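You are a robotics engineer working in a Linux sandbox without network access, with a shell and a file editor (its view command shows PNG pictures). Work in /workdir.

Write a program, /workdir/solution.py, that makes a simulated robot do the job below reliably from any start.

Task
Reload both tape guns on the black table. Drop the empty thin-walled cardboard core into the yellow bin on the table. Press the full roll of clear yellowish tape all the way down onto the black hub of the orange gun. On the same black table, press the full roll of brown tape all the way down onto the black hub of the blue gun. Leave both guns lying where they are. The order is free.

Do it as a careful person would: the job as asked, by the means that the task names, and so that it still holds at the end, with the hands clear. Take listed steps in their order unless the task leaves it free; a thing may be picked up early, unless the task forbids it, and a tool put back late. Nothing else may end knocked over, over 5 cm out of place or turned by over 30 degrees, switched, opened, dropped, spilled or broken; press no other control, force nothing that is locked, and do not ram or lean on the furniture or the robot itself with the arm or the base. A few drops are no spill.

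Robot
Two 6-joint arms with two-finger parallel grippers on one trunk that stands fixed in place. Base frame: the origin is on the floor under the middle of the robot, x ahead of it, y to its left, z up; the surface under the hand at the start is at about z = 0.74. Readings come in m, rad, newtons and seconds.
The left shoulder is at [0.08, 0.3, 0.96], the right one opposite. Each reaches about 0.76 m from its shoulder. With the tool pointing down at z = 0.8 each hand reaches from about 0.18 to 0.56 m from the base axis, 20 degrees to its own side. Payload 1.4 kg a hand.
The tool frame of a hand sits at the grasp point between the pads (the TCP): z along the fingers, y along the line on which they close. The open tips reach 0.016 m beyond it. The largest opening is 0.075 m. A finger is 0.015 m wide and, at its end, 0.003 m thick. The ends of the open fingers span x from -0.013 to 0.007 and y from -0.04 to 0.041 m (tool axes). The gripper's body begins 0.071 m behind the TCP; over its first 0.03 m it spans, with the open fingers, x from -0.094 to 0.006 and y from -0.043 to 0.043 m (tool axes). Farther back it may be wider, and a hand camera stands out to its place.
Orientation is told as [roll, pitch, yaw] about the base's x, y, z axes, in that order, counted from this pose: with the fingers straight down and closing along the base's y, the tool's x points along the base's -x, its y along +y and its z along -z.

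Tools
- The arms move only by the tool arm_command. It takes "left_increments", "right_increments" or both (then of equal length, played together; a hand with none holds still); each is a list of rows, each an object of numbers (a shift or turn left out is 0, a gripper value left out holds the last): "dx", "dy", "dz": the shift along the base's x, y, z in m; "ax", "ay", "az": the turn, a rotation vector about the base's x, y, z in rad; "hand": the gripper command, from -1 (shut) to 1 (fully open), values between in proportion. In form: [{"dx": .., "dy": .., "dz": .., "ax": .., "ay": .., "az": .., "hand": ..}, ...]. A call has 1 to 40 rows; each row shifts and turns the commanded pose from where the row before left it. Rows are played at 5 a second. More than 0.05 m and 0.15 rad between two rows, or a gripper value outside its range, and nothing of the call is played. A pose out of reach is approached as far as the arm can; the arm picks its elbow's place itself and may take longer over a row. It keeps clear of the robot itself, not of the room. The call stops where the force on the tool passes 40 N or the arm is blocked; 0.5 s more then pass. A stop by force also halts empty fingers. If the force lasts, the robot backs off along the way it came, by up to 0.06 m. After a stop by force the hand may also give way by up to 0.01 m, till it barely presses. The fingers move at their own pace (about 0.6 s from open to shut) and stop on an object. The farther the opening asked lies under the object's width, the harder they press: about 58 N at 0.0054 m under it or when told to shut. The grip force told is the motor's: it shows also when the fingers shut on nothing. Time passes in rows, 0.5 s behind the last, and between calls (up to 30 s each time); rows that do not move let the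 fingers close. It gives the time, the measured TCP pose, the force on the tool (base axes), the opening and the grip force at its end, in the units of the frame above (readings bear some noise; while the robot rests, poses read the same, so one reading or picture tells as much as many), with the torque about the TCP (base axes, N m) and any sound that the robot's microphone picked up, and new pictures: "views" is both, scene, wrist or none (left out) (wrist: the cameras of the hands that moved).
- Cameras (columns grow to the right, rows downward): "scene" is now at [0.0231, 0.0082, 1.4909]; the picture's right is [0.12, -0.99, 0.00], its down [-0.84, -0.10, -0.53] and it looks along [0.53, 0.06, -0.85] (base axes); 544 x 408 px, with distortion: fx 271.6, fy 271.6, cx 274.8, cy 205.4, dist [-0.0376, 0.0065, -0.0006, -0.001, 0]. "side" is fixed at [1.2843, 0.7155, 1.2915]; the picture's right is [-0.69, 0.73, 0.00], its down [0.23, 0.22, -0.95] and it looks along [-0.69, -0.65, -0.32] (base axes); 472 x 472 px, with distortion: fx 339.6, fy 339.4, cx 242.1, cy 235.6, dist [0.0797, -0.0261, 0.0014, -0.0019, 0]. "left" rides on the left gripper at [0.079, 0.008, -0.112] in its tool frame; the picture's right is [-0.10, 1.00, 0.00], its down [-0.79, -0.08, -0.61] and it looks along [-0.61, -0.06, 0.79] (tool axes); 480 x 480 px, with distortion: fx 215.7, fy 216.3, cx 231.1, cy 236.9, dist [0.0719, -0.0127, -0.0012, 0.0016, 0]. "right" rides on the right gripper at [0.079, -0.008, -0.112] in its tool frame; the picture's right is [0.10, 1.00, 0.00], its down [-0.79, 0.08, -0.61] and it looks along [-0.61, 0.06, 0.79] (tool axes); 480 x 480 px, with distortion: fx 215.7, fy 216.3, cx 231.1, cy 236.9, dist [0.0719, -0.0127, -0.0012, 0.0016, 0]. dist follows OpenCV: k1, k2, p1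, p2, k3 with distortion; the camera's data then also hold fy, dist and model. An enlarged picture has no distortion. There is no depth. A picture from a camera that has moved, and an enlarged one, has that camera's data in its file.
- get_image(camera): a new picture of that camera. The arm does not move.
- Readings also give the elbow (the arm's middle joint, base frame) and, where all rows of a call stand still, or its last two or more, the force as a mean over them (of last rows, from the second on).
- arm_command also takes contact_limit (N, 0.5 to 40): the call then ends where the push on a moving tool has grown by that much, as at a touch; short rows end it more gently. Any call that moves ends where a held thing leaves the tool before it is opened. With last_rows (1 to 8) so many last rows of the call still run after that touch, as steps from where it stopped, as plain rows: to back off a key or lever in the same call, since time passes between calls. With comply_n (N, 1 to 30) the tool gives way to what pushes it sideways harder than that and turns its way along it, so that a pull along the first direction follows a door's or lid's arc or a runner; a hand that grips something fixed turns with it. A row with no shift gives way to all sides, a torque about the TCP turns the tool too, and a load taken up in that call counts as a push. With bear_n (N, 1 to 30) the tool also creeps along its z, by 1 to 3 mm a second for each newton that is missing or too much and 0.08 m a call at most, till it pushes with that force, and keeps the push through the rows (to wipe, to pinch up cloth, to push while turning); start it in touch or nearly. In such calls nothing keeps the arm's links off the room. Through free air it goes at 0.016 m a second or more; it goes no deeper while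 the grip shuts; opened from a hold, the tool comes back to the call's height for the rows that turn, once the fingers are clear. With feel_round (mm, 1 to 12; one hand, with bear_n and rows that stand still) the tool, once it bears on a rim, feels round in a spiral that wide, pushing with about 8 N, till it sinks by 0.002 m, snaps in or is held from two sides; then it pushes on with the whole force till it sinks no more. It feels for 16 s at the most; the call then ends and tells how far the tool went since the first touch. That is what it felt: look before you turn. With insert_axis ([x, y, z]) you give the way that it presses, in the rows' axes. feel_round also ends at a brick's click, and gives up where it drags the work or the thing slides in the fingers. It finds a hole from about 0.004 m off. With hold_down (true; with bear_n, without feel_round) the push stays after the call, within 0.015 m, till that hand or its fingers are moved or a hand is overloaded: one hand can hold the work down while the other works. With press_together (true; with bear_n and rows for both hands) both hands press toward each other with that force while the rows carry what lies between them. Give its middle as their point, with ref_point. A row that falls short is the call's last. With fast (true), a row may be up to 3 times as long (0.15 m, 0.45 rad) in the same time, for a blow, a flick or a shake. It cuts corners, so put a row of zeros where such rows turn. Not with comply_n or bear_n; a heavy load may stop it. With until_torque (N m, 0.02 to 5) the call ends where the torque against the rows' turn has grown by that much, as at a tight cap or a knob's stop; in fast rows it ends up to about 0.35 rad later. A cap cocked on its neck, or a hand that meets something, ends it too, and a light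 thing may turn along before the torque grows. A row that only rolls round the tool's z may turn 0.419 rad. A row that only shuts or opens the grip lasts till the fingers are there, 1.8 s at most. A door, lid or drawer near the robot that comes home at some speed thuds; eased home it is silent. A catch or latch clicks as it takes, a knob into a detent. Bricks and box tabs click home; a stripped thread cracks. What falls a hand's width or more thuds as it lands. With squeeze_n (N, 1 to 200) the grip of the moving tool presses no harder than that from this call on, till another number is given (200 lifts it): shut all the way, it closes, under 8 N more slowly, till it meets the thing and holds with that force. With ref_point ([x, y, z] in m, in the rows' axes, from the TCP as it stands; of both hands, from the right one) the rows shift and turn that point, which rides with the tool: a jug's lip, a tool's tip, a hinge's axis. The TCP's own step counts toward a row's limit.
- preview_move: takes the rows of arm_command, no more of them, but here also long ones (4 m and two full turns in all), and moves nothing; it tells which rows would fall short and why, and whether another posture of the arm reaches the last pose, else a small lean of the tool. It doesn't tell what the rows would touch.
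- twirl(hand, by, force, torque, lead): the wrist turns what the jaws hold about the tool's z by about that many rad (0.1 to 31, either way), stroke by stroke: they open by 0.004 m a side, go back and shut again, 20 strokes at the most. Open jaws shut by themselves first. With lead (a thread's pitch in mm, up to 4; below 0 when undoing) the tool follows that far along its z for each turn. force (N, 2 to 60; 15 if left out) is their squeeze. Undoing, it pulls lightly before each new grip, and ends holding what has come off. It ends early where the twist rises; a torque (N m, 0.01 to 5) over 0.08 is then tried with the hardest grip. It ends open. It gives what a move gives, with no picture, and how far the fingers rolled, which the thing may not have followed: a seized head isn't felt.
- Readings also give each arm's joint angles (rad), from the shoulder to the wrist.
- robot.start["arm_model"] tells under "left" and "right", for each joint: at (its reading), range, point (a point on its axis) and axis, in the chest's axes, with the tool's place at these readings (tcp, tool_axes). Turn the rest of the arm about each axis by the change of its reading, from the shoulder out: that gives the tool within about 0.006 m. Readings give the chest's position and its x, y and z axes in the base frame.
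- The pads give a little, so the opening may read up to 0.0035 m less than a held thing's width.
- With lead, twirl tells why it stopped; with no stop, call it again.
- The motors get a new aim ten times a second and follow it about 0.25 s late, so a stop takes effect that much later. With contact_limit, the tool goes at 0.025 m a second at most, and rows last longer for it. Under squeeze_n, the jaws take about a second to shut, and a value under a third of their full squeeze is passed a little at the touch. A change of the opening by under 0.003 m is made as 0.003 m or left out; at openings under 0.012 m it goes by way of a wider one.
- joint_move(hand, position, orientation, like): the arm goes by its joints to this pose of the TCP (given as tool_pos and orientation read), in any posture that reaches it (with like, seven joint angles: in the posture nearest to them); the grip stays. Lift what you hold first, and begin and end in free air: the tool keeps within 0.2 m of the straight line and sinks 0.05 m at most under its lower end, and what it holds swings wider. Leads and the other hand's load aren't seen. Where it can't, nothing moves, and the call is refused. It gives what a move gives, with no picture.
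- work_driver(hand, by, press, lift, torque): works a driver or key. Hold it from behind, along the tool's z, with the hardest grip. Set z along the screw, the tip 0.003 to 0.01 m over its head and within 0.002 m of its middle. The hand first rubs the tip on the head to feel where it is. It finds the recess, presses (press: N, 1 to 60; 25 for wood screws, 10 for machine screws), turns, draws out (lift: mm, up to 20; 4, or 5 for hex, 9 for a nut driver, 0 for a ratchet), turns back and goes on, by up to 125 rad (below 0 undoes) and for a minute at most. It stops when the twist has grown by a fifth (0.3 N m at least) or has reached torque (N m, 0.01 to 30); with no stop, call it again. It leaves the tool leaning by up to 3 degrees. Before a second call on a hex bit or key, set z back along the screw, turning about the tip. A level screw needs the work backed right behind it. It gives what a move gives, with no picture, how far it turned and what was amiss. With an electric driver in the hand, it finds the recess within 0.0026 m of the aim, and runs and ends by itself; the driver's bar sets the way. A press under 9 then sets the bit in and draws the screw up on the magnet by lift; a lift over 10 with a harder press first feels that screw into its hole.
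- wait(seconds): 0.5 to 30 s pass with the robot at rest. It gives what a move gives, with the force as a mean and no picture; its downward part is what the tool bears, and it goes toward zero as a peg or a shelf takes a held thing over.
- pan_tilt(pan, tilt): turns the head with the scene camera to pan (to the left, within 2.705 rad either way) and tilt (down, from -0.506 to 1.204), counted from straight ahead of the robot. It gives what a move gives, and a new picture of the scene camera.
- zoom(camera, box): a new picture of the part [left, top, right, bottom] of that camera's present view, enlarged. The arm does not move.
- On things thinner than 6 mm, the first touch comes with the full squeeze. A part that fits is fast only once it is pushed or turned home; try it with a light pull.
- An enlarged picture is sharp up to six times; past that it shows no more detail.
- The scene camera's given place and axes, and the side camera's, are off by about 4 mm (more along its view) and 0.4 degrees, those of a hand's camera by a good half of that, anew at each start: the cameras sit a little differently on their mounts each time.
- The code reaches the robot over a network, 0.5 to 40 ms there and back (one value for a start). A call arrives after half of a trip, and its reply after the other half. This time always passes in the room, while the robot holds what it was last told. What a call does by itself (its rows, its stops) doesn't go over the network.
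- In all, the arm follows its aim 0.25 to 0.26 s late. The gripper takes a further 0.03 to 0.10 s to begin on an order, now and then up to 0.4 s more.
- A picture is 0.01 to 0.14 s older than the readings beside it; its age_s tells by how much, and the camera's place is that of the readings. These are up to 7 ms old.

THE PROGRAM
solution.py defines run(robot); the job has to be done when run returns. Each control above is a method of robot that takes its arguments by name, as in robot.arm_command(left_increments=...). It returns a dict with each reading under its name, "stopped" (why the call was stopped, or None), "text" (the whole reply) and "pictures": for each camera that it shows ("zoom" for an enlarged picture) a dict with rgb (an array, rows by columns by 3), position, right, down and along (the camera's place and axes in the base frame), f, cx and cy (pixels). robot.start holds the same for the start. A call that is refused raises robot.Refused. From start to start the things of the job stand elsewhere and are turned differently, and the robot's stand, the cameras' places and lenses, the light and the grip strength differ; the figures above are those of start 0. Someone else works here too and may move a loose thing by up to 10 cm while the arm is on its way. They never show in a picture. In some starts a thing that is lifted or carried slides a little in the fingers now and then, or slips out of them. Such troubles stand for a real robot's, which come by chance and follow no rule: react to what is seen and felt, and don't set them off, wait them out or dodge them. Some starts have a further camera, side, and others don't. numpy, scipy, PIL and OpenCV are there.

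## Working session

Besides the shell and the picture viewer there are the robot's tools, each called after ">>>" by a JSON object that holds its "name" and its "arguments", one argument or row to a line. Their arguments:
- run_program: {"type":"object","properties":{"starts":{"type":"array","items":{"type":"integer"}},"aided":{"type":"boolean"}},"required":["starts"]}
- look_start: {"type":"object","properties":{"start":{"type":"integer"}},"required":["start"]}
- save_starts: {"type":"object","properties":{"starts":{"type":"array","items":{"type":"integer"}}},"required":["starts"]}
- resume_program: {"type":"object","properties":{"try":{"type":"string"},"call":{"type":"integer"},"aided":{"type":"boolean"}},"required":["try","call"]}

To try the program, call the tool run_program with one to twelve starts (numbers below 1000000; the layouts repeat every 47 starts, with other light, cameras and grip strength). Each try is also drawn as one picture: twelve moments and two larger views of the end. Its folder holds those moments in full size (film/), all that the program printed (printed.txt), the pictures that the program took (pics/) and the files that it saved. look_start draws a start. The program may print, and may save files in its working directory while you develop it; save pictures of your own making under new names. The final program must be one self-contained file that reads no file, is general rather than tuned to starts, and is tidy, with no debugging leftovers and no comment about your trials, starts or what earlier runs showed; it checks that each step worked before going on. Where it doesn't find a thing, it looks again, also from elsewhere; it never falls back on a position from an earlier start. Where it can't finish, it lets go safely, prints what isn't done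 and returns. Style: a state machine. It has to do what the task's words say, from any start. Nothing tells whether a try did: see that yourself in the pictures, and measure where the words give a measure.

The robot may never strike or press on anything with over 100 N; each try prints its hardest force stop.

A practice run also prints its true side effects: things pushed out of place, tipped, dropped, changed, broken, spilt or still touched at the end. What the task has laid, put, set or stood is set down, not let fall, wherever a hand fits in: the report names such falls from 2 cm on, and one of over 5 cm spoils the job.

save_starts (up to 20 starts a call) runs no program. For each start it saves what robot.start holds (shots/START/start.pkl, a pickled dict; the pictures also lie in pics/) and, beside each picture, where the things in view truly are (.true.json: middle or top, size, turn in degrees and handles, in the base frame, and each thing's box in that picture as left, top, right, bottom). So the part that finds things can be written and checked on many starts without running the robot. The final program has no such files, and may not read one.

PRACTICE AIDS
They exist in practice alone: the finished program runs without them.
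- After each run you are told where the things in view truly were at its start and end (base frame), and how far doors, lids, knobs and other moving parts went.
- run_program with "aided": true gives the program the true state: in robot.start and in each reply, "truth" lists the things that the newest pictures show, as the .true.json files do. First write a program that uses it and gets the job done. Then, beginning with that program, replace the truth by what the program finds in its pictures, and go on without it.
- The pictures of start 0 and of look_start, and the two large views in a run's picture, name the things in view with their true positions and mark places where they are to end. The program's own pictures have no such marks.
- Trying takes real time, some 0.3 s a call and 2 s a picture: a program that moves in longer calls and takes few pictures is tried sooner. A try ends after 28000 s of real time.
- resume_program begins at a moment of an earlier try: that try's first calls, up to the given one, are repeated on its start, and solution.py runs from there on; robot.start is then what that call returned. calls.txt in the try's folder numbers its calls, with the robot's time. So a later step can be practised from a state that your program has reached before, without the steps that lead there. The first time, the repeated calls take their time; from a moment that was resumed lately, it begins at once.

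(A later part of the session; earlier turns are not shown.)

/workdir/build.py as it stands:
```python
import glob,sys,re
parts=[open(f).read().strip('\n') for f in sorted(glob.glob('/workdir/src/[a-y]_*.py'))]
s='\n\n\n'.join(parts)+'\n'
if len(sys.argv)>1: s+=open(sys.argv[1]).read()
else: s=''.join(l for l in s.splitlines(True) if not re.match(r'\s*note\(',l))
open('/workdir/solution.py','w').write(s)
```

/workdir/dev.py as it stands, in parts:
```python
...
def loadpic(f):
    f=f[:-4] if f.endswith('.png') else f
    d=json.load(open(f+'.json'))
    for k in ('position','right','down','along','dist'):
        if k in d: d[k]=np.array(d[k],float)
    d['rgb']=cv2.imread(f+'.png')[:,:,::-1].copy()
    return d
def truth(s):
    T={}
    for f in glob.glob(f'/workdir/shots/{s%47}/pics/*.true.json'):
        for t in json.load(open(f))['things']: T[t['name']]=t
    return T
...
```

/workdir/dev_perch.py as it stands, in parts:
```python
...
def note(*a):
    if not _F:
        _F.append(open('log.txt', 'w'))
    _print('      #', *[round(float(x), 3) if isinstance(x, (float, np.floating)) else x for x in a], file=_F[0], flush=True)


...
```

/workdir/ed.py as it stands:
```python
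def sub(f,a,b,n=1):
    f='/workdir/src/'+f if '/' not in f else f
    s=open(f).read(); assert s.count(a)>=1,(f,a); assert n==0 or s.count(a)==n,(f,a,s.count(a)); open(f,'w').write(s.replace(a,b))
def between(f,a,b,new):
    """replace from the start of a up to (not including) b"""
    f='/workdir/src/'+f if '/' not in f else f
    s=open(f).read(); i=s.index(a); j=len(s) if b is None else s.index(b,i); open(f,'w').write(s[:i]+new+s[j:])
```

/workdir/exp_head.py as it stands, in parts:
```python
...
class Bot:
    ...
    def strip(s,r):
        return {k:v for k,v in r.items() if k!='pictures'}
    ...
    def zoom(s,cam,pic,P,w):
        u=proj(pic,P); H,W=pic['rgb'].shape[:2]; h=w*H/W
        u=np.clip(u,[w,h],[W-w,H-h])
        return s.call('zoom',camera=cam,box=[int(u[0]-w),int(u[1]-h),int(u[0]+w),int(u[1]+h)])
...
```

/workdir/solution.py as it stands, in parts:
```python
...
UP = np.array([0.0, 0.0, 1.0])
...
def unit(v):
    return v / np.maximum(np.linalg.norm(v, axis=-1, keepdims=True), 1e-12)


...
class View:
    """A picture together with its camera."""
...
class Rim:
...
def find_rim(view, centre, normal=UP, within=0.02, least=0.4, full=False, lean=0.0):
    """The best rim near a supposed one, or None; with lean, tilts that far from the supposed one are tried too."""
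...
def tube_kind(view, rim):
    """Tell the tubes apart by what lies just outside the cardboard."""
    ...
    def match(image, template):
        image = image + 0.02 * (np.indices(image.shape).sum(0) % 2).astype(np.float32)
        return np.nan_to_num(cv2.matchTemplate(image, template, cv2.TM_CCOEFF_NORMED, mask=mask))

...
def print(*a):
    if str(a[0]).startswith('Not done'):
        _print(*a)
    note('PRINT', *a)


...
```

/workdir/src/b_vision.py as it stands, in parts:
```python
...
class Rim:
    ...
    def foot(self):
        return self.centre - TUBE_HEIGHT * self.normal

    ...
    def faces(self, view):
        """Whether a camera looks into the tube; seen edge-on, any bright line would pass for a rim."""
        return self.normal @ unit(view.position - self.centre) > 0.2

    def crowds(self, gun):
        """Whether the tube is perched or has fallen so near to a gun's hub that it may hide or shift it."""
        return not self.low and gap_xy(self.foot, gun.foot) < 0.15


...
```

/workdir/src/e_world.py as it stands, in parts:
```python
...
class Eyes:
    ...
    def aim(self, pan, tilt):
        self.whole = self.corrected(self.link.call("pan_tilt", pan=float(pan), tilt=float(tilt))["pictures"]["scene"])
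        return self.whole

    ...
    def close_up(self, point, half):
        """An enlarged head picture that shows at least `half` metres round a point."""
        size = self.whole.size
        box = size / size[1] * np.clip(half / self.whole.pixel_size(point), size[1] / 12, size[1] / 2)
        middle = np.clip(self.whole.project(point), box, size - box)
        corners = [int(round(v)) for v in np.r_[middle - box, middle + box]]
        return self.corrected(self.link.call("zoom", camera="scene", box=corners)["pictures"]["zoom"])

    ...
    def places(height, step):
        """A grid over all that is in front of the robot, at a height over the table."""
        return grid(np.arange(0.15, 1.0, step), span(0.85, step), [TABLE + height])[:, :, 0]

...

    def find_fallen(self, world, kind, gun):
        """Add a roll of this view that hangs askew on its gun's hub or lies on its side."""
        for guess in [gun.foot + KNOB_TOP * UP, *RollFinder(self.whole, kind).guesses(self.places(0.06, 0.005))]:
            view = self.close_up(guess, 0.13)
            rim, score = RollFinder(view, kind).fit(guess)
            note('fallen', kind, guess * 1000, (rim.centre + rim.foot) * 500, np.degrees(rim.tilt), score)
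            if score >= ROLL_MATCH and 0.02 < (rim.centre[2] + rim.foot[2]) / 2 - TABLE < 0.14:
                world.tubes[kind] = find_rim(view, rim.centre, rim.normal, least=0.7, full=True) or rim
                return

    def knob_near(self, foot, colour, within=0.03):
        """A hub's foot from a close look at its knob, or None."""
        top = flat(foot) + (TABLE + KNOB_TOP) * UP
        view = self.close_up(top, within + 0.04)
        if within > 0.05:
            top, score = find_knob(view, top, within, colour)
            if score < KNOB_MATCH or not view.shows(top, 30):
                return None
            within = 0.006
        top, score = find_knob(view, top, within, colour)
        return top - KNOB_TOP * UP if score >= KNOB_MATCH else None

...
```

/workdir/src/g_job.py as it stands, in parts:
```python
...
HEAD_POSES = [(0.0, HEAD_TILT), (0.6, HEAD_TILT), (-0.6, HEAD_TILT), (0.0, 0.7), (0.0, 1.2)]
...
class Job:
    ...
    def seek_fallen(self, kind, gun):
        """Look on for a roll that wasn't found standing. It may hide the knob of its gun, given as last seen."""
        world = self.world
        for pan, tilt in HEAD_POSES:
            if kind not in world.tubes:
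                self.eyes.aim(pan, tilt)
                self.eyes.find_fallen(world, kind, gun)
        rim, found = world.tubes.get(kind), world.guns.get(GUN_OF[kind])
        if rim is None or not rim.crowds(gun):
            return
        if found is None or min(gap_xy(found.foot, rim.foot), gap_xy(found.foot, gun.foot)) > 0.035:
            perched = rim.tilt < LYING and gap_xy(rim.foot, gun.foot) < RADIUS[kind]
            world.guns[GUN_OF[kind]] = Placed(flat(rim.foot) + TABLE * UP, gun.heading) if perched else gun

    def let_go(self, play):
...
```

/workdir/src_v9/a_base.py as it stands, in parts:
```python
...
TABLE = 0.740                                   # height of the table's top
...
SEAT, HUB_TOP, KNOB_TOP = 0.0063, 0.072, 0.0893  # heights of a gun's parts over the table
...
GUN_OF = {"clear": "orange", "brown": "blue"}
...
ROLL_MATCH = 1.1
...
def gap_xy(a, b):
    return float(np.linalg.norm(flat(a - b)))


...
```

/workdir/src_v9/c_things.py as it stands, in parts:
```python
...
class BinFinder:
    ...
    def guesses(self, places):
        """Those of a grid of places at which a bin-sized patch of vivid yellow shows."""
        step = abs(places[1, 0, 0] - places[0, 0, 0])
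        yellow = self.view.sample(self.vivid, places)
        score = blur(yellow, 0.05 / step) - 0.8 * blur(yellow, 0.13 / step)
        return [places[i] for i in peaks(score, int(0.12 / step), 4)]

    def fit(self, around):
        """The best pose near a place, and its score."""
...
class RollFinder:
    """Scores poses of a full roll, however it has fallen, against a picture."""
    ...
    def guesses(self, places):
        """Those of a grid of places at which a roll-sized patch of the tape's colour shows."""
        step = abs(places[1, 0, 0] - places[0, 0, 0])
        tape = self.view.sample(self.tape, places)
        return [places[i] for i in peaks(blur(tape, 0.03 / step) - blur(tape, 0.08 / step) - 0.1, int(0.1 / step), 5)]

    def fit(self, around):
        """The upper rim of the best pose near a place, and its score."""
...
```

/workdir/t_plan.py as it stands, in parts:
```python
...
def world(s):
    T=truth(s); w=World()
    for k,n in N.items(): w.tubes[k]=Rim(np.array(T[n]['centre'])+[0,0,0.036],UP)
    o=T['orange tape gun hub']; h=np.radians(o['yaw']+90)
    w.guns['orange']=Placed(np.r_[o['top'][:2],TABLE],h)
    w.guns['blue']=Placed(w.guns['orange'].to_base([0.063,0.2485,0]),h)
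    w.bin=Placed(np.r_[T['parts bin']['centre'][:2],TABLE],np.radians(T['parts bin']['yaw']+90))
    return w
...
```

View /workdir/runs/033_start2/film.png

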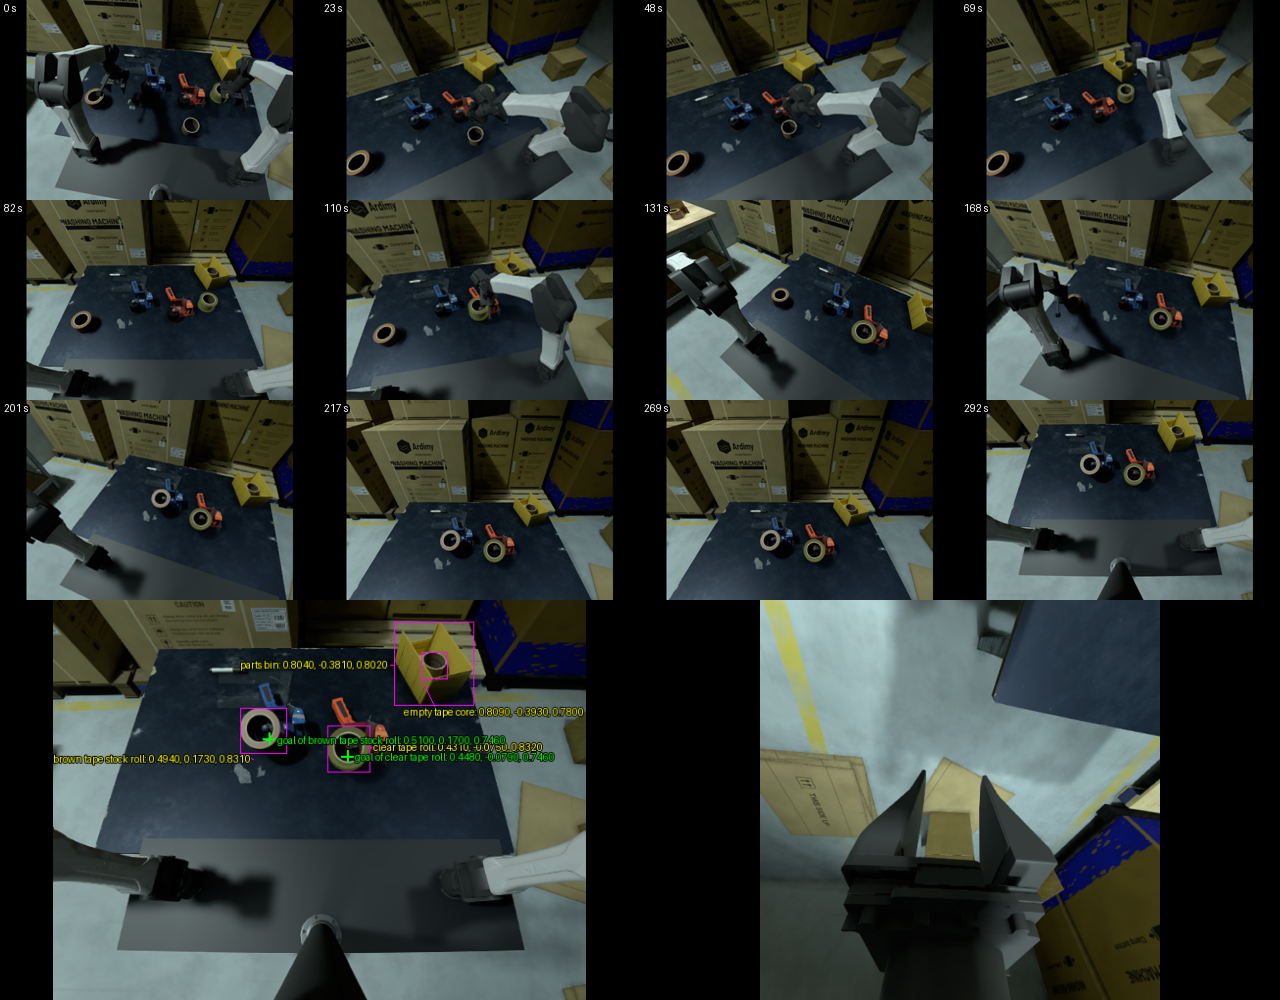

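```bash
cd /workdir && cat t_roll2.py; grep -v "arm_command\|cpu\|get_image\|align\|bias" runs/033_start2/log.txt | grep -B3 -A1 "fallen" | cut -c1-200; ls runs/033_start2/pics | grep png | tr '\n' ' '
```

```text
from solution import *
from builtins import print
from dev import loadpic
import glob,re,sys,json
from multiprocessing import Pool
np.set_printoptions(precision=0,suppress=True,linewidth=200)
jobs=[]
for d in glob.glob('runs/02[789]_*'):
    pics=sorted(glob.glob(d+'/pics/*zoom.png')); truth={}; z=-1
    L=[l.strip()[2:].strip() for l in open(d+'/log.txt')]
    nz=sum(bool(re.match(r'\d+ zoom',l)) for l in L); pics=pics[len(pics)-nz:]
    for l in L:
        if re.match(r'\d+ zoom',l): z+=1
        if l.startswith('TRUE'):
            for p in l[5:].split(' | '):
                m=re.match(r'(clear|brown) (\[.*\]) t(\d+)',p)
                if m: truth[m[1]]=(np.array(eval(m[2])),int(m[3]))
        m=re.match(r'fallen (\w+) \[(.*?)\]',l)
        if m: jobs.append((pics[z],m[1],np.array(m[2].split(),float)/1000,*truth[m[1]]))
def one(j):
    f,k,g,c,t=j; rim,s=RollFinder(View(loadpic(f)),k).fit(g); m=(rim.centre+rim.foot)/2
    return f,k,np.linalg.norm(g-c)<0.06,(m-c)*1000,np.degrees(rim.tilt),t,s,m[2]-TABLE
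with Pool(8) as p: R=p.map(one,jobs)
pos=[r for r in R if r[2]]; neg=[r for r in R if not r[2]]
print(len(pos),len(neg)); np.set_printoptions(precision=2)
print('pos score',np.quantile([r[6] for r in pos],[0,.05,.5,1]),'err',np.quantile([np.linalg.norm(r[3]) for r in pos],[.5,.9,1]))
for r in pos:
    if abs(r[4]-min(r[5],180-r[5]))>5 or r[6]<1.2: print(r)
print('neg',np.sort([r[6] for r in neg])[-8:]); print([(r[0],r[1],round(r[6],2),round(r[7],2)) for r in neg if r[6]>1.0][:8])
      # 130 zoom scene
      # 131 pan_tilt {'pan': 0.0, 'tilt': 0.95}
      # 132 zoom scene
      # fallen clear [452.5 -78.  829.3] [474.9 -81.1 773.6] 12.522 1.197
      # world {'brown': ([397.7, 466.6, 811.5], np.float64(0.2)), 'core': ([814.0, -392.0, 814.6], np.float64(0.1)), 'clear': ([482.4, -79.0, 808.8], np.float64(12.5))} {'orange': [452.0, -78.0], 'blu
--
      # 207 zoom scene
      # 208 pan_tilt {'pan': 0.0, 'tilt': 0.95}
      # 209 zoom scene
      # fallen clear [452.  -78.  829.3] [474.8 -80.9 774.2] 14.449 1.18
      # 210 pan_tilt {'pan': 0.0, 'tilt': 0.95}
      # 211 zoom scene
      # fallen brown [516.  172.5 829.3] [508.4 183.9 793.1] 59.252 0.697
      # 212 zoom scene
      # fallen brown [ 500. -165.  800.] [ 495.2 -133.7  792. ] 74.391 0.883
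      # 213 zoom scene
      # fallen brown [595. -65. 800.] [591.5 -34.7 776.7] 71.674 0.547
      # 214 zoom scene
      # fallen brown [ 895. -370.  800.] [ 862.2 -334.3  772.9] 32.78 0.466
      # 215 zoom scene
      # fallen brown [ 995. -850.  800.] [ 997.7 -870.7  804.7] 34.956 0.366
      # 216 zoom scene
      # fallen brown [895. 775. 800.] [818.5 699.9 857.2] 88.629 0.796
      # 217 pan_tilt {'pan': 0.6, 'tilt': 0.95}
      # 218 zoom scene
      # fallen brown [516.  172.5 829.3] [507.5 177.  823.5] 67.86 0.807
      # 219 zoom scene
      # fallen brown [ 500. -165.  800.] [ 508.5 -136.   773.2] 73.934 0.785
      # 220 zoom scene
      # fallen brown [595. -60. 800.] [599.6 -36.1 759.7] 49.995 0.572
      # 221 zoom scene
      # fallen brown [ 895. -365.  800.] [ 863.8 -335.4  779.1] 64.063 0.557
      # 222 zoom scene
      # fallen brown [900. 805. 800.] [852.3 757.9 818.2] 86.302 0.697
      # 223 zoom scene
      # fallen brown [950.  50. 800.] [957.3  78.4 806.1] 50.571 0.559
      # 224 pan_tilt {'pan': -0.6, 'tilt': 0.95}
      # 225 zoom scene
      # fallen brown [516.  172.5 829.3] [578.8 199.3 710.1] 8.431 0.897
      # 226 zoom scene
      # fallen brown [ 495. -170.  800.] [ 485.  -137.4  795.9] 88.203 0.831
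      # 227 zoom scene
      # fallen brown [ 995. -850.  800.] [ 995.8 -828.   811.9] 32.782 0.357
      # 228 zoom scene
      # fallen brown [ 895. -370.  800.] [ 792.1 -315.   829.1] 85.613 0.577
      # 229 zoom scene
      # fallen brown [600. -65. 800.] [601.8 -38.7 760.6] 57.009 0.569
      # 230 zoom scene
      # fallen brown [ 775. -405.  800.] [1097.7 -543.1  534.7] 43.357 0.738
      # 231 pan_tilt {'pan': 0.0, 'tilt': 0.7}
      # 232 zoom scene
      # fallen brown [516.  172.5 829.3] [515.1 170.7 825.3] 77.655 0.762
      # 233 zoom scene
      # fallen brown [ 500. -165.  800.] [ 490.1 -131.4  802.4] 73.977 0.916
      # 234 zoom scene
      # fallen brown [595. -65. 800.] [586.7 -95.4 841.9] 89.651 0.575
      # 235 zoom scene
      # fallen brown [ 900. -365.  800.] [ 867.3 -336.9  774.6] 68.219 0.529
      # 236 zoom scene
      # fallen brown [ 995. -850.  800.] [1084.2 -865.4  760.2] 32.889 0.392
      # 237 zoom scene
      # fallen brown [995. 840. 800.] [900.3 773.1 869.3] 83.208 0.715
      # 238 pan_tilt {'pan': 0.0, 'tilt': 1.2}
      # 239 zoom scene
      # fallen brown [516.  172.5 829.3] [524.8 176.1 790.5] 43.707 0.848
      # 240 zoom scene
      # fallen brown [ 495. -170.  800.] [ 488.5 -135.8  792.8] 64.942 0.793
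      # 241 zoom scene
      # fallen brown [600. -60. 800.] [543.8 -24.5 833.3] 63.493 0.616
      # 242 zoom scene
      # fallen brown [ 995. -810.  800.] [ 654.  -535.9 1062.6] 38.887 0.552
      # 243 zoom scene
      # fallen brown [ 895. -370.  800.] [ 753.  -280.2  875.7] 68.856 0.466
      # 244 zoom scene
      # fallen brown [870. 760. 800.] [815.6 704.9 840.2] 89.604 0.747
      # world {'core': ([814.0, -392.0, 814.8], np.float64(0.2)), 'clear': ([483.4, -78.2, 809.1], np.float64(14.4))} {'orange': [452.0, -78.0], 'blue': [515.5, 174.0]} ([0.811, -0.377], 198)
000_left.png 000_right.png 000_scene.png 000_side.png 004_scene.png 005_zoom.png 006_zoom.png 007_zoom.png 008_zoom.png 009_zoom.png 010_scene.png 011_zoom.png 014_right.png 016_right.png 024_scene.png 025_zoom.png 026_scene.png 027_zoom.png 028_zoom.png 029_zoom.png 030_zoom.png 031_zoom.png 032_scene.png 033_zoom.png 036_right.png 038_right.png 040_right.png 046_right.png 049_scene.png 050_right.png 051_zoom.png 063_scene.png 064_zoom.png 065_scene.png 066_zoom.png 067_zoom.png 068_zoom.png 069_zoom.png 070_scene.png 071_zoom.png 073_right.png 076_right.png 078_right.png 084_right.png 087_scene.png 088_right.png 089_zoom.png 091_zoom.png 093_zoom.png 095_zoom.png 097_zoom.png 110_scene.png 111_zoom.png 112_zoom.png 113_zoom.png 114_zoom.png 115_zoom.png 116_zoom.png 117_zoom.png 118_zoom.png 119_scene.png 120_zoom.png 121_zoom.png 122_zoom.png 123_zoom.png 124_zoom.png 125_zoom.png 126_scene.png 127_zoom.png 128_zoom.png 129_zoom.png 130_zoom.png 131_zoom.png 132_zoom.png 133_scene.png 134_zoom.png 135_zoom.png 136_zoom.png 137_zoom.png 138_zoom.png 139_zoom.png 140_scene.png 141_zoom.png 142_zoom.png 143_zoom.png 144_zoom.png 145_zoom.png 146_zoom.png 147_scene.png 148_zoom.png 149_scene.png 150_zoom.png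 152_left.png 154_left.png 156_left.png 162_left.png 165_scene.png 166_left.png 167_zoom.png 169_zoom.png 171_zoom.png 173_zoom.png 175_zoom.png 187_scene.png 188_zoom.png 189_zoom.png 190_zoom.png 191_zoom.png 192_zoom.png 193_zoom.png 194_zoom.png 195_zoom.png 196_zoom.png 197_zoom.png 198_zoom.png 199_scene.png 200_zoom.png 201_zoom.png 202_zoom.png 203_zoom.png 204_zoom.png 205_zoom.png 206_zoom.png 207_scene.png 208_zoom.png 209_zoom.png 210_zoom.png 211_zoom.png 212_zoom.png 213_zoom.png 214_scene.png 215_zoom.png 216_zoom.png 217_zoom.png 218_zoom.png 219_zoom.png 220_zoom.png 221_scene.png 222_zoom.png 223_zoom.png 224_zoom.png 225_zoom.png 226_zoom.png 227_zoom.png 228_scene.png 229_zoom.png 230_scene.png 231_zoom.png 232_zoom.png 233_zoom.png 234_zoom.png 235_zoom.png 236_zoom.png 237_scene.png 238_zoom.png 239_zoom.png 240_zoom.png 241_zoom.png 242_zoom.png 243_zoom.png 244_scene.png 245_zoom.png 246_zoom.png 247_zoom.png 248_zoom.png 249_zoom.png 250_zoom.png 251_scene.png 252_zoom.png 253_zoom.png 254_zoom.png 255_zoom.png 256_zoom.png 257_zoom.png 258_scene.png 259_zoom.png 260_zoom.png 261_zoom.png 262_zoom.png 263_zoom.png 264_zoom.png 
```

```bash
cd /workdir && cat > t_perch.py <<'E'
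from solution import *
from builtins import print
from dev import loadpic
import glob,re,sys,json,time
from multiprocessing import Pool
np.set_printoptions(precision=0,suppress=True,linewidth=200)
jobs=[]
for d in sorted(glob.glob('runs/02[789]_*')+glob.glob('runs/03[0-9]_*')):
    pics=sorted(glob.glob(d+'/pics/*zoom.png')); truth={}; z=-1
    try: L=[l.strip()[2:].strip() for l in open(d+'/log.txt')]
    except: continue
    nz=sum(bool(re.match(r'\d+ zoom',l)) for l in L); pics=pics[len(pics)-nz:]
    for l in L:
        if re.match(r'\d+ zoom',l): z+=1
        if l.startswith('TRUE'):
            for p in l[5:].split(' | '):
                m=re.match(r'(clear|brown) (\[.*\]) t(\d+)',p)
                if m: truth[m[1]]=(np.array(eval(m[2])),int(m[3]))
        m=re.match(r'fallen (\w+) \[(.*?)\]',l)
        if m and m[1] in truth:
            g=np.array(m[2].split(),float)/1000
            if abs(g[2]-.8293)<.001: jobs.append((pics[z],m[1],g,*truth[m[1]]))
def one(j):
    f,k,g,c,t=j; t0=time.time()
    v=View(loadpic(f))
    rim=find_rim(v,g+0.04*UP,within=0.035,least=0.55,full=True,lean=0.5)
    s=f'{f} {k} true off {(c-g)*1000} t{t} -> '
    if rim: s+=f'{((rim.centre+rim.foot)/2-c)*1000} t{np.degrees(rim.tilt):.0f} sup {rim.support:.2f} {tube_kind(v,rim)} faces {rim.normal@unit(v.position-rim.centre):.2f}'
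    return s+f' {time.time()-t0:.1f}s'
if __name__=='__main__':
  with Pool(8) as p: R=p.map(one,jobs)
  print('\n'.join(R))
E
time python3 t_perch.py
```

```text
runs/032_start13/pics/127_zoom.png clear true off [ -2.  90. -31.] t90 ->  29.5s
runs/032_start13/pics/439_zoom.png brown true off [-12. -11.   2.] t23 -> [-3.  2. -0.] t23 sup 0.94 brown faces 0.89 5.3s
runs/032_start13/pics/446_zoom.png brown true off [-12. -11.   2.] t23 -> [-3. -2. -1.] t23 sup 0.91 brown faces 0.90 8.3s
runs/032_start2/pics/254_zoom.png brown true off [-42.  54. -28.] t95 ->  22.5s
runs/032_start33/pics/144_zoom.png clear true off [16. -3.  1.] t29 -> [ 3. -0. -3.] t29 sup 0.92 clear faces 0.39 8.8s
runs/032_start33/pics/204_zoom.png clear true off [13. -5.  1.] t29 -> [ 3. -0. -3.] t28 sup 0.88 clear faces 0.39 8.8s
runs/032_start33/pics/264_zoom.png clear true off [13. -5.  1.] t29 -> [ 3. -0. -3.] t28 sup 0.91 clear faces 0.39 7.3s
runs/032_start33/pics/324_zoom.png clear true off [13. -5.  1.] t29 -> [ 3. -0. -3.] t28 sup 0.90 clear faces 0.39 8.7s
runs/032_start33/pics/384_zoom.png clear true off [13. -5.  1.] t29 -> [ 3. -0. -3.] t28 sup 0.92 clear faces 0.39 9.3s
runs/032_start33/pics/444_zoom.png clear true off [13. -5.  1.] t29 -> [ 3. -0. -3.] t28 sup 0.90 clear faces 0.39 8.4s
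runs/032_start33/pics/504_zoom.png clear true off [13. -5.  1.] t29 -> [ 3. -0. -3.] t28 sup 0.91 clear faces 0.39 8.7s
runs/032_start33/pics/564_zoom.png clear true off [13. -5.  1.] t29 -> [ 3. -0. -3.] t28 sup 0.87 clear faces 0.39 6.6s
runs/032_start33/pics/679_zoom.png clear true off [13. -5.  1.] t29 -> [ 3. -0. -3.] t29 sup 0.90 clear faces 0.39 8.7s
runs/032_start33/pics/681_zoom.png brown true off [ 16. -15.  -2.] t34 -> [ 5. -0. -2.] t34 sup 0.87 brown faces 0.35 25.7s
runs/032_start41/pics/149_zoom.png clear true off [-58. 176. -31.] t90 ->  26.6s
runs/032_start41/pics/349_zoom.png brown true off [-57. -37. -28.] t95 ->  13.9s
runs/032_start41/pics/390_zoom.png brown true off [-64. -41. -28.] t95 ->  18.3s
runs/032_start41/pics/431_zoom.png brown true off [-64. -41. -28.] t95 ->  8.9s
runs/032_start41/pics/472_zoom.png brown true off [-64. -41. -28.] t95 ->  17.6s
runs/032_start41/pics/513_zoom.png brown true off [-64. -41. -28.] t95 ->  8.6s
runs/032_start41/pics/554_zoom.png brown true off [-64. -40. -28.] t95 ->  17.7s
runs/032_start41/pics/595_zoom.png brown true off [-64. -40. -28.] t95 ->  7.6s
runs/032_start6/pics/163_zoom.png clear true off [-14. -18.  -9.] t54 ->  19.2s
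runs/033_start2/pics/148_zoom.png clear true off [-22.   3.   3.] t23 -> [  0.   2. -16.] t22 sup 0.91 clear faces 0.99 0.7s
runs/033_start2/pics/229_zoom.png clear true off [-21.   3.   3.] t23 -> [  0.   2. -16.] t22 sup 0.92 clear faces 0.99 0.9s
runs/033_start2/pics/231_zoom.png brown true off [-22.   1.   2.] t23 -> [  2.   2. -18.] t22 sup 0.90 brown faces 0.93 1.1s
runs/033_start2/pics/238_zoom.png brown true off [-22.   1.   2.] t23 -> [  2.   1. -19.] t22 sup 0.89 brown faces 0.94 1.4s
runs/033_start2/pics/245_zoom.png brown true off [-22.   1.   2.] t23 -> [  3.   2. -16.] t22 sup 0.89 clear faces 0.92 1.2s
runs/033_start2/pics/252_zoom.png brown true off [-22.   1.   2.] t23 -> [  4.   2. -16.] t22 sup 0.91 brown faces 0.94 0.5s
runs/033_start2/pics/259_zoom.png brown true off [-22.   1.   2.] t23 -> [ -0.   1. -20.] t22 sup 0.88 brown faces 0.93 0.7s
runs/033_start20/pics/126_zoom.png clear true off [-40. 102. -31.] t90 ->  9.2s
runs/033_start33/pics/144_zoom.png clear true off [ 15. -18.   1.] t32 -> [ 3.  1. -3.] t32 sup 0.83 clear faces 0.39 3.5s
runs/033_start41/pics/428_zoom.png brown true off [-22. -11.   1.] t30 -> [-4. -2. -1.] t29 sup 0.82 brown faces 0.99 4.6s
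real	0m48.493s
user	1m29.779s
sys	0m0.523s
```

```bash
cd /workdir && cat > /tmp/e.py <<'E'
import sys; sys.path.insert(0,'/workdir')
from ed import *
between('e_world.py','    def find_fallen(','    def knob_near(','''    def find_fallen(self, kind, gun):
        """A roll of this view that hangs askew on its gun's hub or lies on its side, or None."""
        knob = gun.foot + KNOB_TOP * UP
        view = self.close_up(knob, 0.13)
        rim = find_rim(view, knob + 0.04 * UP, within=0.035, least=0.75, full=True, lean=0.5)
        if rim and rim.faces(view):
            return rim
        for guess in [knob, *RollFinder(self.whole, kind).guesses(self.places(0.06, 0.005))]:
            view = self.close_up(guess, 0.13)
            rim, score = RollFinder(view, kind).fit(guess)
            note('fallen', kind, guess * 1000, (rim.centre + rim.foot) * 500, np.degrees(rim.tilt), score)
            if score >= ROLL_MATCH and 0.02 < (rim.centre[2] + rim.foot[2]) / 2 - TABLE < 0.14:
                return find_rim(view, rim.centre, rim.normal, least=0.7, full=True) or rim
        return None

''')
sub('g_job.py','''        world = self.world
        for pan, tilt in HEAD_POSES:
            if kind not in world.tubes:
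                self.eyes.aim(pan, tilt)
                self.eyes.find_fallen(world, kind, gun)
        rim, found = world.tubes.get(kind), world.guns.get(GUN_OF[kind])
        if rim is None or not rim.crowds(gun):
            return
        if found is None or min(gap_xy(found.foot, rim.foot), gap_xy(found.foot, gun.foot)) > 0.035:
''','''        world = self.world
        rim, found = world.tubes.get(kind), world.guns.get(GUN_OF[kind])
        for pan, tilt in HEAD_POSES:
            if rim is None:
                self.eyes.aim(pan, tilt)
                rim = self.eyes.find_fallen(kind, gun)
        if rim is None:
            return
        world.tubes[kind] = rim
        plausible = found and min(gap_xy(found.foot, rim.foot), gap_xy(found.foot, gun.foot)) < 0.035
        if rim.crowds(gun) and not plausible:
''')
E
python3 /tmp/e.py && python3 build.py dev_perch.py && python3 -c "import solution" && sed -n '/def seek_fallen/,/def let_go/p' src/g_job.py
```

```text
    def seek_fallen(self, kind, gun):
        """Look on for a roll that wasn't found standing. It may hide the knob of its gun, given as last seen."""
        world = self.world
        rim, found = world.tubes.get(kind), world.guns.get(GUN_OF[kind])
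        for pan, tilt in HEAD_POSES:
            if rim is None:
                self.eyes.aim(pan, tilt)
                rim = self.eyes.find_fallen(kind, gun)
        if rim is None:
            return
        world.tubes[kind] = rim
        plausible = found and min(gap_xy(found.foot, rim.foot), gap_xy(found.foot, gun.foot)) < 0.035
        if rim.crowds(gun) and not plausible:
            perched = rim.tilt < LYING and gap_xy(rim.foot, gun.foot) < RADIUS[kind]
            world.guns[GUN_OF[kind]] = Placed(flat(rim.foot) + TABLE * UP, gun.heading) if perched else gun

    def let_go(self, play):
```

>>> {"name": "run_program", "arguments": {
  "starts": [2,49,7,29],
  "aided": true
}}

```text
start 2: the program ran to its end; ended at 459 s after 411 calls; force stops 0; side effects: none; picture: runs/034_start2/film.png
truly, at the start (base frame, m): empty tape core middle [0.285, -0.122, 0.776], turned -115.0 degrees; parts bin middle [0.804, -0.381, 0.802], turned 108.0 degrees; clear tape roll middle [0.541, -0.312, 0.776], turned -131.0 degrees; orange tape gun hub top [0.447, -0.078, 0.746], turned -90.0 degrees; brown tape stock roll middle [0.391, 0.465, 0.776], turned 111.0 degrees; blue tape gun hub top [0.51, 0.17, 0.747], turned -90.0 degrees; orange gun wiper middle [0.446, -0.196, 0.782], turned to 0.0 degrees (shut -20.0, open 50.0); first clear tape length middle [0.512, -0.362, 0.776], turned to -0.0 degrees (shut 0.0, open 140.0); blue gun brake knob middle [0.51, 0.17, 0.823], turned to 0.0 degrees (shut 0.0, open 180.0); orange gun roller middle [0.511, -0.176, 0.782], turned to -0.0 degrees (shut 0.0, open 360.0); blue gun hub spring middle [0.528, 0.201, 0.778], slid to -0.0 (shut 0.0, open 0.004); blue gun hub middle [0.51, 0.17,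 0.777], turned to -0.1 degrees (shut 0.0, open 360.0); orange gun tape guide middle [0.538, -0.158, 0.786], turned to -0.2 degrees (shut 0.0, open 38.0); orange gun brake knob middle [0.447, -0.078, 0.823], turned to 0.0 degrees (shut 0.0, open 180.0); orange gun hub middle [0.447, -0.079, 0.777], turned to -0.0 degrees (shut 0.0, open 360.0); orange gun hub spring middle [0.465, -0.047, 0.778], slid to -0.0 (shut 0.0, open 0.004)
truly, at the end (base frame, m): empty tape core middle [0.81, -0.391, 0.78], turned -173.0 degrees; parts bin middle [0.804, -0.381, 0.802], turned 107.0 degrees; clear tape roll middle [0.445, -0.073, 0.782], turned -174.0 degrees; orange tape gun hub top [0.444, -0.073, 0.746], turned -91.0 degrees; brown tape stock roll middle [0.508, 0.163, 0.782], turned 123.0 degrees; blue tape gun hub top [0.508, 0.162, 0.746], turned -86.0 degrees
truly, parts that move: orange gun wiper turns from -20 (shut) to 50 (open) degrees: 0 at the start, 0 to 0.1 on the way, -0 at the end; first clear tape length turns from 0 (shut) to 140 (open) degrees: -0 at the start, -0.1 to -0 on the way, -0 at the end; blue gun brake knob turns from 0 (shut) to 180 (open) degrees: 0 at the start, 0 to 0 on the way, 0 at the end; orange gun roller turns from 0 (shut) to 360 (open) degrees: -0 at the start, -0 to 0.1 on the way, 0 at the end; blue gun hub spring slides from 0 (shut) to 4 (open) mm: -0 at the start, -0 to 3.5 on the way, 1.3 at the end; blue gun hub turns from 0 (shut) to 360 (open) degrees: -0.1 at the start, -14.6 to -0.1 on the way, -14.2 at the end; orange gun tape guide turns from 0 (shut) to 38 (open) degrees: -0.2 at the start, -0.2 to -0.2 on the way, -0.2 at the end; orange gun brake knob turns from 0 (shut) to 180 (open) degrees: 0 at the start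, 0 to 0 on the way, 0 at the end

start 49: the program ran to its end; ended at 362 s after 355 calls; force stops 0; side effects: none; picture: runs/034_start49/film.png
truly, at the start (base frame, m): empty tape core middle [0.285, -0.122, 0.776], turned -115.0 degrees; parts bin middle [0.804, -0.381, 0.802], turned 108.0 degrees; clear tape roll middle [0.541, -0.312, 0.776], turned -131.0 degrees; orange tape gun hub top [0.447, -0.078, 0.746], turned -90.0 degrees; brown tape stock roll middle [0.391, 0.465, 0.776], turned 111.0 degrees; blue tape gun hub top [0.51, 0.17, 0.747], turned -90.0 degrees; orange gun wiper middle [0.446, -0.196, 0.782], turned to 0.0 degrees (shut -20.0, open 50.0); first clear tape length middle [0.512, -0.362, 0.776], turned to -0.0 degrees (shut 0.0, open 140.0); blue gun brake knob middle [0.51, 0.17, 0.823], turned to 0.0 degrees (shut 0.0, open 180.0); orange gun roller middle [0.511, -0.176, 0.782], turned to -0.0 degrees (shut 0.0, open 360.0); blue gun hub spring middle [0.528, 0.201, 0.778], slid to -0.0 (shut 0.0, open 0.004); blue gun hub middle [0.51, 0.17, 0.777], turned to -0.1 degrees (shut 0.0, open 360.0); orange gun tape guide middle [0.538, -0.158, 0.786], turned to -0.2 degrees (shut 0.0, open 38.0); orange gun brake knob middle [0.447, -0.078, 0.823], turned to 0.0 degrees (shut 0.0, open 180.0); orange gun hub middle [0.447, -0.079, 0.777], turned to -0.0 degrees (shut 0.0, open 360.0); orange gun hub spring middle [0.465, -0.047, 0.778], slid to -0.0 (shut 0.0, open 0.004)
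truly, at the end (base frame, m): empty tape core middle [0.811, -0.385, 0.78], turned -162.0 degrees; parts bin middle [0.804, -0.381, 0.802], turned 107.0 degrees; clear tape roll middle [0.448, -0.087, 0.782], turned -38.0 degrees; orange tape gun hub top [0.448, -0.088, 0.746], turned -86.0 degrees; brown tape stock roll middle [0.509, 0.177, 0.782], turned 115.0 degrees; blue tape gun hub top [0.509, 0.176, 0.746], turned -92.0 degrees
truly, parts that move: orange gun wiper turns from -20 (shut) to 50 (open) degrees: 0 at the start, -0.1 to 0 on the way, -0 at the end; first clear tape length turns from 0 (shut) to 140 (open) degrees: -0 at the start, -0.1 to -0 on the way, 0 at the end; blue gun brake knob turns from 0 (shut) to 180 (open) degrees: 0 at the start, 0 to 0 on the way, 0 at the end; orange gun roller turns from 0 (shut) to 360 (open) degrees: -0 at the start, -0.1 to -0 on the way, -0.1 at the end; blue gun hub spring slides from 0 (shut) to 4 (open) mm: -0 at the start, -0 to 4 on the way, 1.2 at the end; blue gun hub turns from 0 (shut) to 360 (open) degrees: -0.1 at the start, -0.1 to 41.5 on the way, 41.5 at the end; orange gun tape guide turns from 0 (shut) to 38 (open) degrees: -0.2 at the start, -0.2 to -0.2 on the way, -0.2 at the end; orange gun brake knob turns from 0 (shut) to 180 (open) degrees: 0 at the start, 0 to 0 on the way, 0 at the end

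start 7: the program ran to its end; ended at 448 s after 402 calls; force stops 0; side effects: none; picture: runs/034_start7/film.png
truly, at the start (base frame, m): empty tape core middle [0.234, -0.182, 0.776], turned -155.0 degrees; parts bin middle [0.65, -0.41, 0.802], turned 38.0 degrees; clear tape roll middle [0.359, -0.452, 0.776], turned 50.0 degrees; orange tape gun hub top [0.447, -0.128, 0.746], turned -90.0 degrees; brown tape stock roll middle [0.511, 0.346, 0.776], turned 132.0 degrees; blue tape gun hub top [0.51, 0.12, 0.747], turned -90.0 degrees; orange gun wiper middle [0.446, -0.246, 0.782], turned to 0.0 degrees (shut -20.0, open 50.0); second clear tape length middle [0.367, -0.395, 0.776], turned to -0.0 degrees (shut 0.0, open 140.0); first clear tape length middle [0.388, -0.402, 0.776], turned to -0.0 degrees (shut 0.0, open 140.0); third clear tape length middle [0.346, -0.396, 0.776], turned to 0.0 degrees (shut 0.0, open 140.0); fourth clear tape length middle [0.326, -0.405, 0.776], turned to 0.0 degrees (shut 0.0, open 140.0); orange gun roller middle [0.511, -0.226, 0.782], turned to -0.0 degrees (shut 0.0, open 360.0); fifth clear tape length middle [0.311, -0.42, 0.776], turned to -0.0 degrees (shut 0.0, open 140.0); orange gun brake knob middle [0.447, -0.128, 0.823], turned to 0.0 degrees (shut 0.0, open 180.0); orange gun tape guide middle [0.538, -0.208, 0.786], turned to -0.2 degrees (shut 0.0, open 38.0); sixth clear tape length middle [0.303, -0.44, 0.776], turned to 0.0 degrees (shut 0.0, open 140.0)
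truly, at the end (base frame, m): empty tape core middle [0.64, -0.386, 0.78], turned 128.0 degrees; parts bin middle [0.65, -0.41, 0.802], turned 38.0 degrees; clear tape roll middle [0.451, -0.126, 0.782], turned 102.0 degrees; orange tape gun hub top [0.451, -0.126, 0.746], turned -91.0 degrees; brown tape stock roll middle [0.518, 0.115, 0.782], turned -139.0 degrees; blue tape gun hub top [0.518, 0.114, 0.746], turned -88.0 degrees
truly, parts that move: orange gun wiper turns from -20 (shut) to 50 (open) degrees: 0 at the start, 0 to 0 on the way, -0 at the end; second clear tape length turns from 0 (shut) to 140 (open) degrees: -0 at the start, -0.1 to -0 on the way, 0 at the end; first clear tape length turns from 0 (shut) to 140 (open) degrees: -0 at the start, -0 to 0.2 on the way, -0 at the end; third clear tape length turns from 0 (shut) to 140 (open) degrees: 0 at the start, -0.1 to 0 on the way, 0 at the end; fourth clear tape length turns from 0 (shut) to 140 (open) degrees: 0 at the start, -0.1 to 0 on the way, -0 at the end; orange gun roller turns from 0 (shut) to 360 (open) degrees: -0 at the start, -0 to -0 on the way, -0 at the end; fifth clear tape length turns from 0 (shut) to 140 (open) degrees: -0 at the start, -0.1 to -0 on the way, 0 at the end; orange gun brake knob turns from 0 (shut) to 180 (open) degrees: 0 at the start, 0 to 0 on the way, 0 at the end

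start 29: the program ran to its end; ended at 313 s after 282 calls; force stops 0; side effects: none; picture: runs/034_start29/film.png
truly, at the start (base frame, m): empty tape core middle [0.311, -0.15, 0.776], turned 158.0 degrees; parts bin middle [0.818, -0.218, 0.802], turned 157.0 degrees; clear tape roll middle [0.457, -0.442, 0.776], turned 147.0 degrees; orange tape gun hub top [0.447, -0.078, 0.746], turned -90.0 degrees; brown tape stock roll middle [0.354, 0.321, 0.776], turned 60.0 degrees; blue tape gun hub top [0.51, 0.17, 0.747], turned -90.0 degrees; orange gun wiper middle [0.446, -0.196, 0.782], turned to 0.0 degrees (shut -20.0, open 50.0); first clear tape length middle [0.404, -0.42, 0.776], turned to -0.0 degrees (shut 0.0, open 140.0); second clear tape length middle [0.4, -0.441, 0.776], turned to -0.0 degrees (shut 0.0, open 140.0); blue gun brake knob middle [0.51, 0.17, 0.823], turned to 0.0 degrees (shut 0.0, open 180.0); third clear tape length middle [0.403, -0.462, 0.776], turned to 0.0 degrees (shut 0.0, open 140.0); blue gun hub spring middle [0.528, 0.201, 0.778], slid to -0.0 (shut 0.0, open 0.004); orange gun roller middle [0.511, -0.176, 0.782], turned to -0.0 degrees (shut 0.0, open 360.0); blue gun hub middle [0.51, 0.17, 0.777], turned to -0.1 degrees (shut 0.0, open 360.0); orange gun tape guide middle [0.538, -0.158, 0.786], turned to -0.2 degrees (shut 0.0, open 38.0); orange gun brake knob middle [0.447, -0.078, 0.823], turned to 0.0 degrees (shut 0.0, open 180.0)
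truly, at the end (base frame, m): empty tape core middle [0.838, -0.251, 0.786], turned -116.0 degrees; parts bin middle [0.818, -0.218, 0.802], turned 157.0 degrees; clear tape roll middle [0.448, -0.074, 0.782], turned 175.0 degrees; orange tape gun hub top [0.447, -0.075, 0.746], turned -91.0 degrees; brown tape stock roll middle [0.511, 0.167, 0.782], turned 45.0 degrees; blue tape gun hub top [0.511, 0.166, 0.746], turned -88.0 degrees
truly, parts that move: orange gun wiper turns from -20 (shut) to 50 (open) degrees: 0 at the start, -0.1 to 0 on the way, 0 at the end; first clear tape length turns from 0 (shut) to 140 (open) degrees: -0 at the start, -0.1 to -0 on the way, 0 at the end; second clear tape length turns from 0 (shut) to 140 (open) degrees: -0 at the start, -0.1 to -0 on the way, -0 at the end; blue gun brake knob turns from 0 (shut) to 180 (open) degrees: 0 at the start, 0 to 0 on the way, 0 at the end; third clear tape length turns from 0 (shut) to 140 (open) degrees: 0 at the start, -0.1 to 0 on the way, 0 at the end; blue gun hub spring slides from 0 (shut) to 4 (open) mm: -0 at the start, -0 to 1.3 on the way, 1.2 at the end; orange gun roller turns from 0 (shut) to 360 (open) degrees: -0 at the start, -0 to -0 on the way, -0 at the end; blue gun hub turns from 0 (shut) to 360 (open) degrees: -0.1 at the start, -2 to -0.1 on the way, -1.4 at the end
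```

```bash
cd /workdir && rm -rf src_v9 && cp -r src src_v9 && python3 build.py && wc -l solution.py && grep -n "note(\|open(\|pickle\|truth\|TODO\|hack" solution.py; awk 'length>120{print FILENAME": "FNR": "length}' solution.py; python3 -m pyflakes solution.py 2>&1 | head; python3 -m pycodestyle --max-line-length=120 solution.py 2>&1 | head; python3 - <<'E'
import ast,re
src=open('/workdir/solution.py').read()
t=ast.parse(src)
names=[n.name for n in ast.walk(t) if isinstance(n,(ast.FunctionDef,ast.ClassDef))]
for n in t.body:
    if isinstance(n,ast.Assign):
        for x in ast.walk(n.targets[0]):
            if isinstance(x,ast.Name): names.append(x.id)
    if isinstance(n,(ast.Import,ast.ImportFrom)):
        names+=[a.asname or a.name for a in n.names]
for n in set(names):
    if len(re.findall(r'\b'+n+r'\b',src))<2: print('unused',n)
print(re.findall(r'\n\n\n\n+',src), [l for l in src.split('\n') if l!=l.rstrip()])
E
grep -n "#" solution.py | cut -c1-170
```

```text
1631 solution.py
python3.13: No module named pyflakes
python3.13: No module named pycodestyle
[] []
26:# Sizes of the things, in metres.
27:TABLE = 0.740                                   # height of the table's top
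29:BORE, CARD = 0.0384, 0.0421                     # inner and outer radius of the cardboard
31:TAPE_EDGE, TAPE_INSET = 0.0579, 0.0006          # a full roll's outer edge: radius, depth under the rim
32:SEAT, HUB_TOP, KNOB_TOP = 0.0063, 0.072, 0.0893  # heights of a gun's parts over the table
33:ON_HUB = HUB_TOP - 0.005                        # a roll whose foot is lower has the hub in its bore
37:# Openings of the gripper: the widest, and the play beside a wall when taking it and letting it go.
43:# The tilts from which a roll counts as askew, and as lying on its side.
46:# The least scores at which a knob, the bin and a fallen roll count as found.
55:# ---------------------------------------------------------------- geometry
129:# ---------------------------------------------------------------- seeing
405:    # Corners: the four at the top, the four at the bottom, the two of the low end's edge.
530:# ---------------------------------------------------------------- the arms
532:CAMERA = np.array([0.079, 0.0, -0.112])         # the hand camera, in the tool's axes
533:TIP = np.array([0.007, 0.0, 0.016])             # the fingertips' leading corner, likewise
803:# ---------------------------------------------------------------- the table
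805:# Upright blocks (x0, y0, x1, y1, radius, height) in a gun's frame, whose origin is its hub.
810:# The robot's own plate, arm feet and mast, in the base frame.
1008:# ---------------------------------------------------------------- planning
1010:GRIP_LENGTH, GRIP_DEPTH = 0.026, 0.017          # how far the fingers reach along a wall, and at least down it
1011:HOVER = 0.075                                   # height over a rim from which the hand comes down
1012:WAY_CLEARANCE, SAG = 0.025, 0.13                # room kept on the way, and more per squared metre of reach
1013:BENT_ELBOW = 0.75                               # a straighter arm has little reach left to make up for its sag
1282:# ---------------------------------------------------------------- the job
1286:MOST_TRIPS, MOST_PRESSES = 8, 4                 # for each tube
1287:MOST_SETBACKS = 24                              # after so many, no new step is begun
1288:SEATED_WITHIN = 0.003                           # a roll this near to its seat is home
1289:SAFE_DEPTH = 0.010                              # a shallower hold is taken anew
1290:CORE_PATCH = 400                                # square millimetres of the bin's yellow that a core in it hides
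1340:    # -- what several states share
1429:    # -- the states
```

```bash
cd /workdir && cp solution.py solution_v9.py.bak && python3 -c "
import random
random.seed(9)
L=list(range(47)); random.shuffle(L)
S=[47*random.randrange(8600,12000)+l for l in L]
for i in range(0,47,12): print(S[i:i+12],[s%47 for s in S[i:i+12]])
"
```

```text
[483390, 414763, 477123, 498872, 430983, 408737, 449762, 485953, 545936, 425748, 519101, 404920] [42, 35, 26, 14, 40, 25, 19, 20, 31, 22, 33, 15]
[427553, 551353, 515628, 442229, 443266, 467781, 405763, 420308, 429833, 508086, 407541, 500600] [41, 43, 38, 6, 9, 37, 12, 34, 18, 16, 4, 3]
[420510, 514469, 499825, 507683, 442330, 485084, 417437, 480838, 441199, 527176, 551453, 422199] [1, 7, 27, 36, 13, 44, 30, 28, 10, 24, 2, 45]
[539095, 515824, 432197, 437403, 521418, 542720, 412104, 414604, 456158, 511070, 535735] [5, 46, 32, 21, 0, 11, 8, 17, 23, 39, 29]
```

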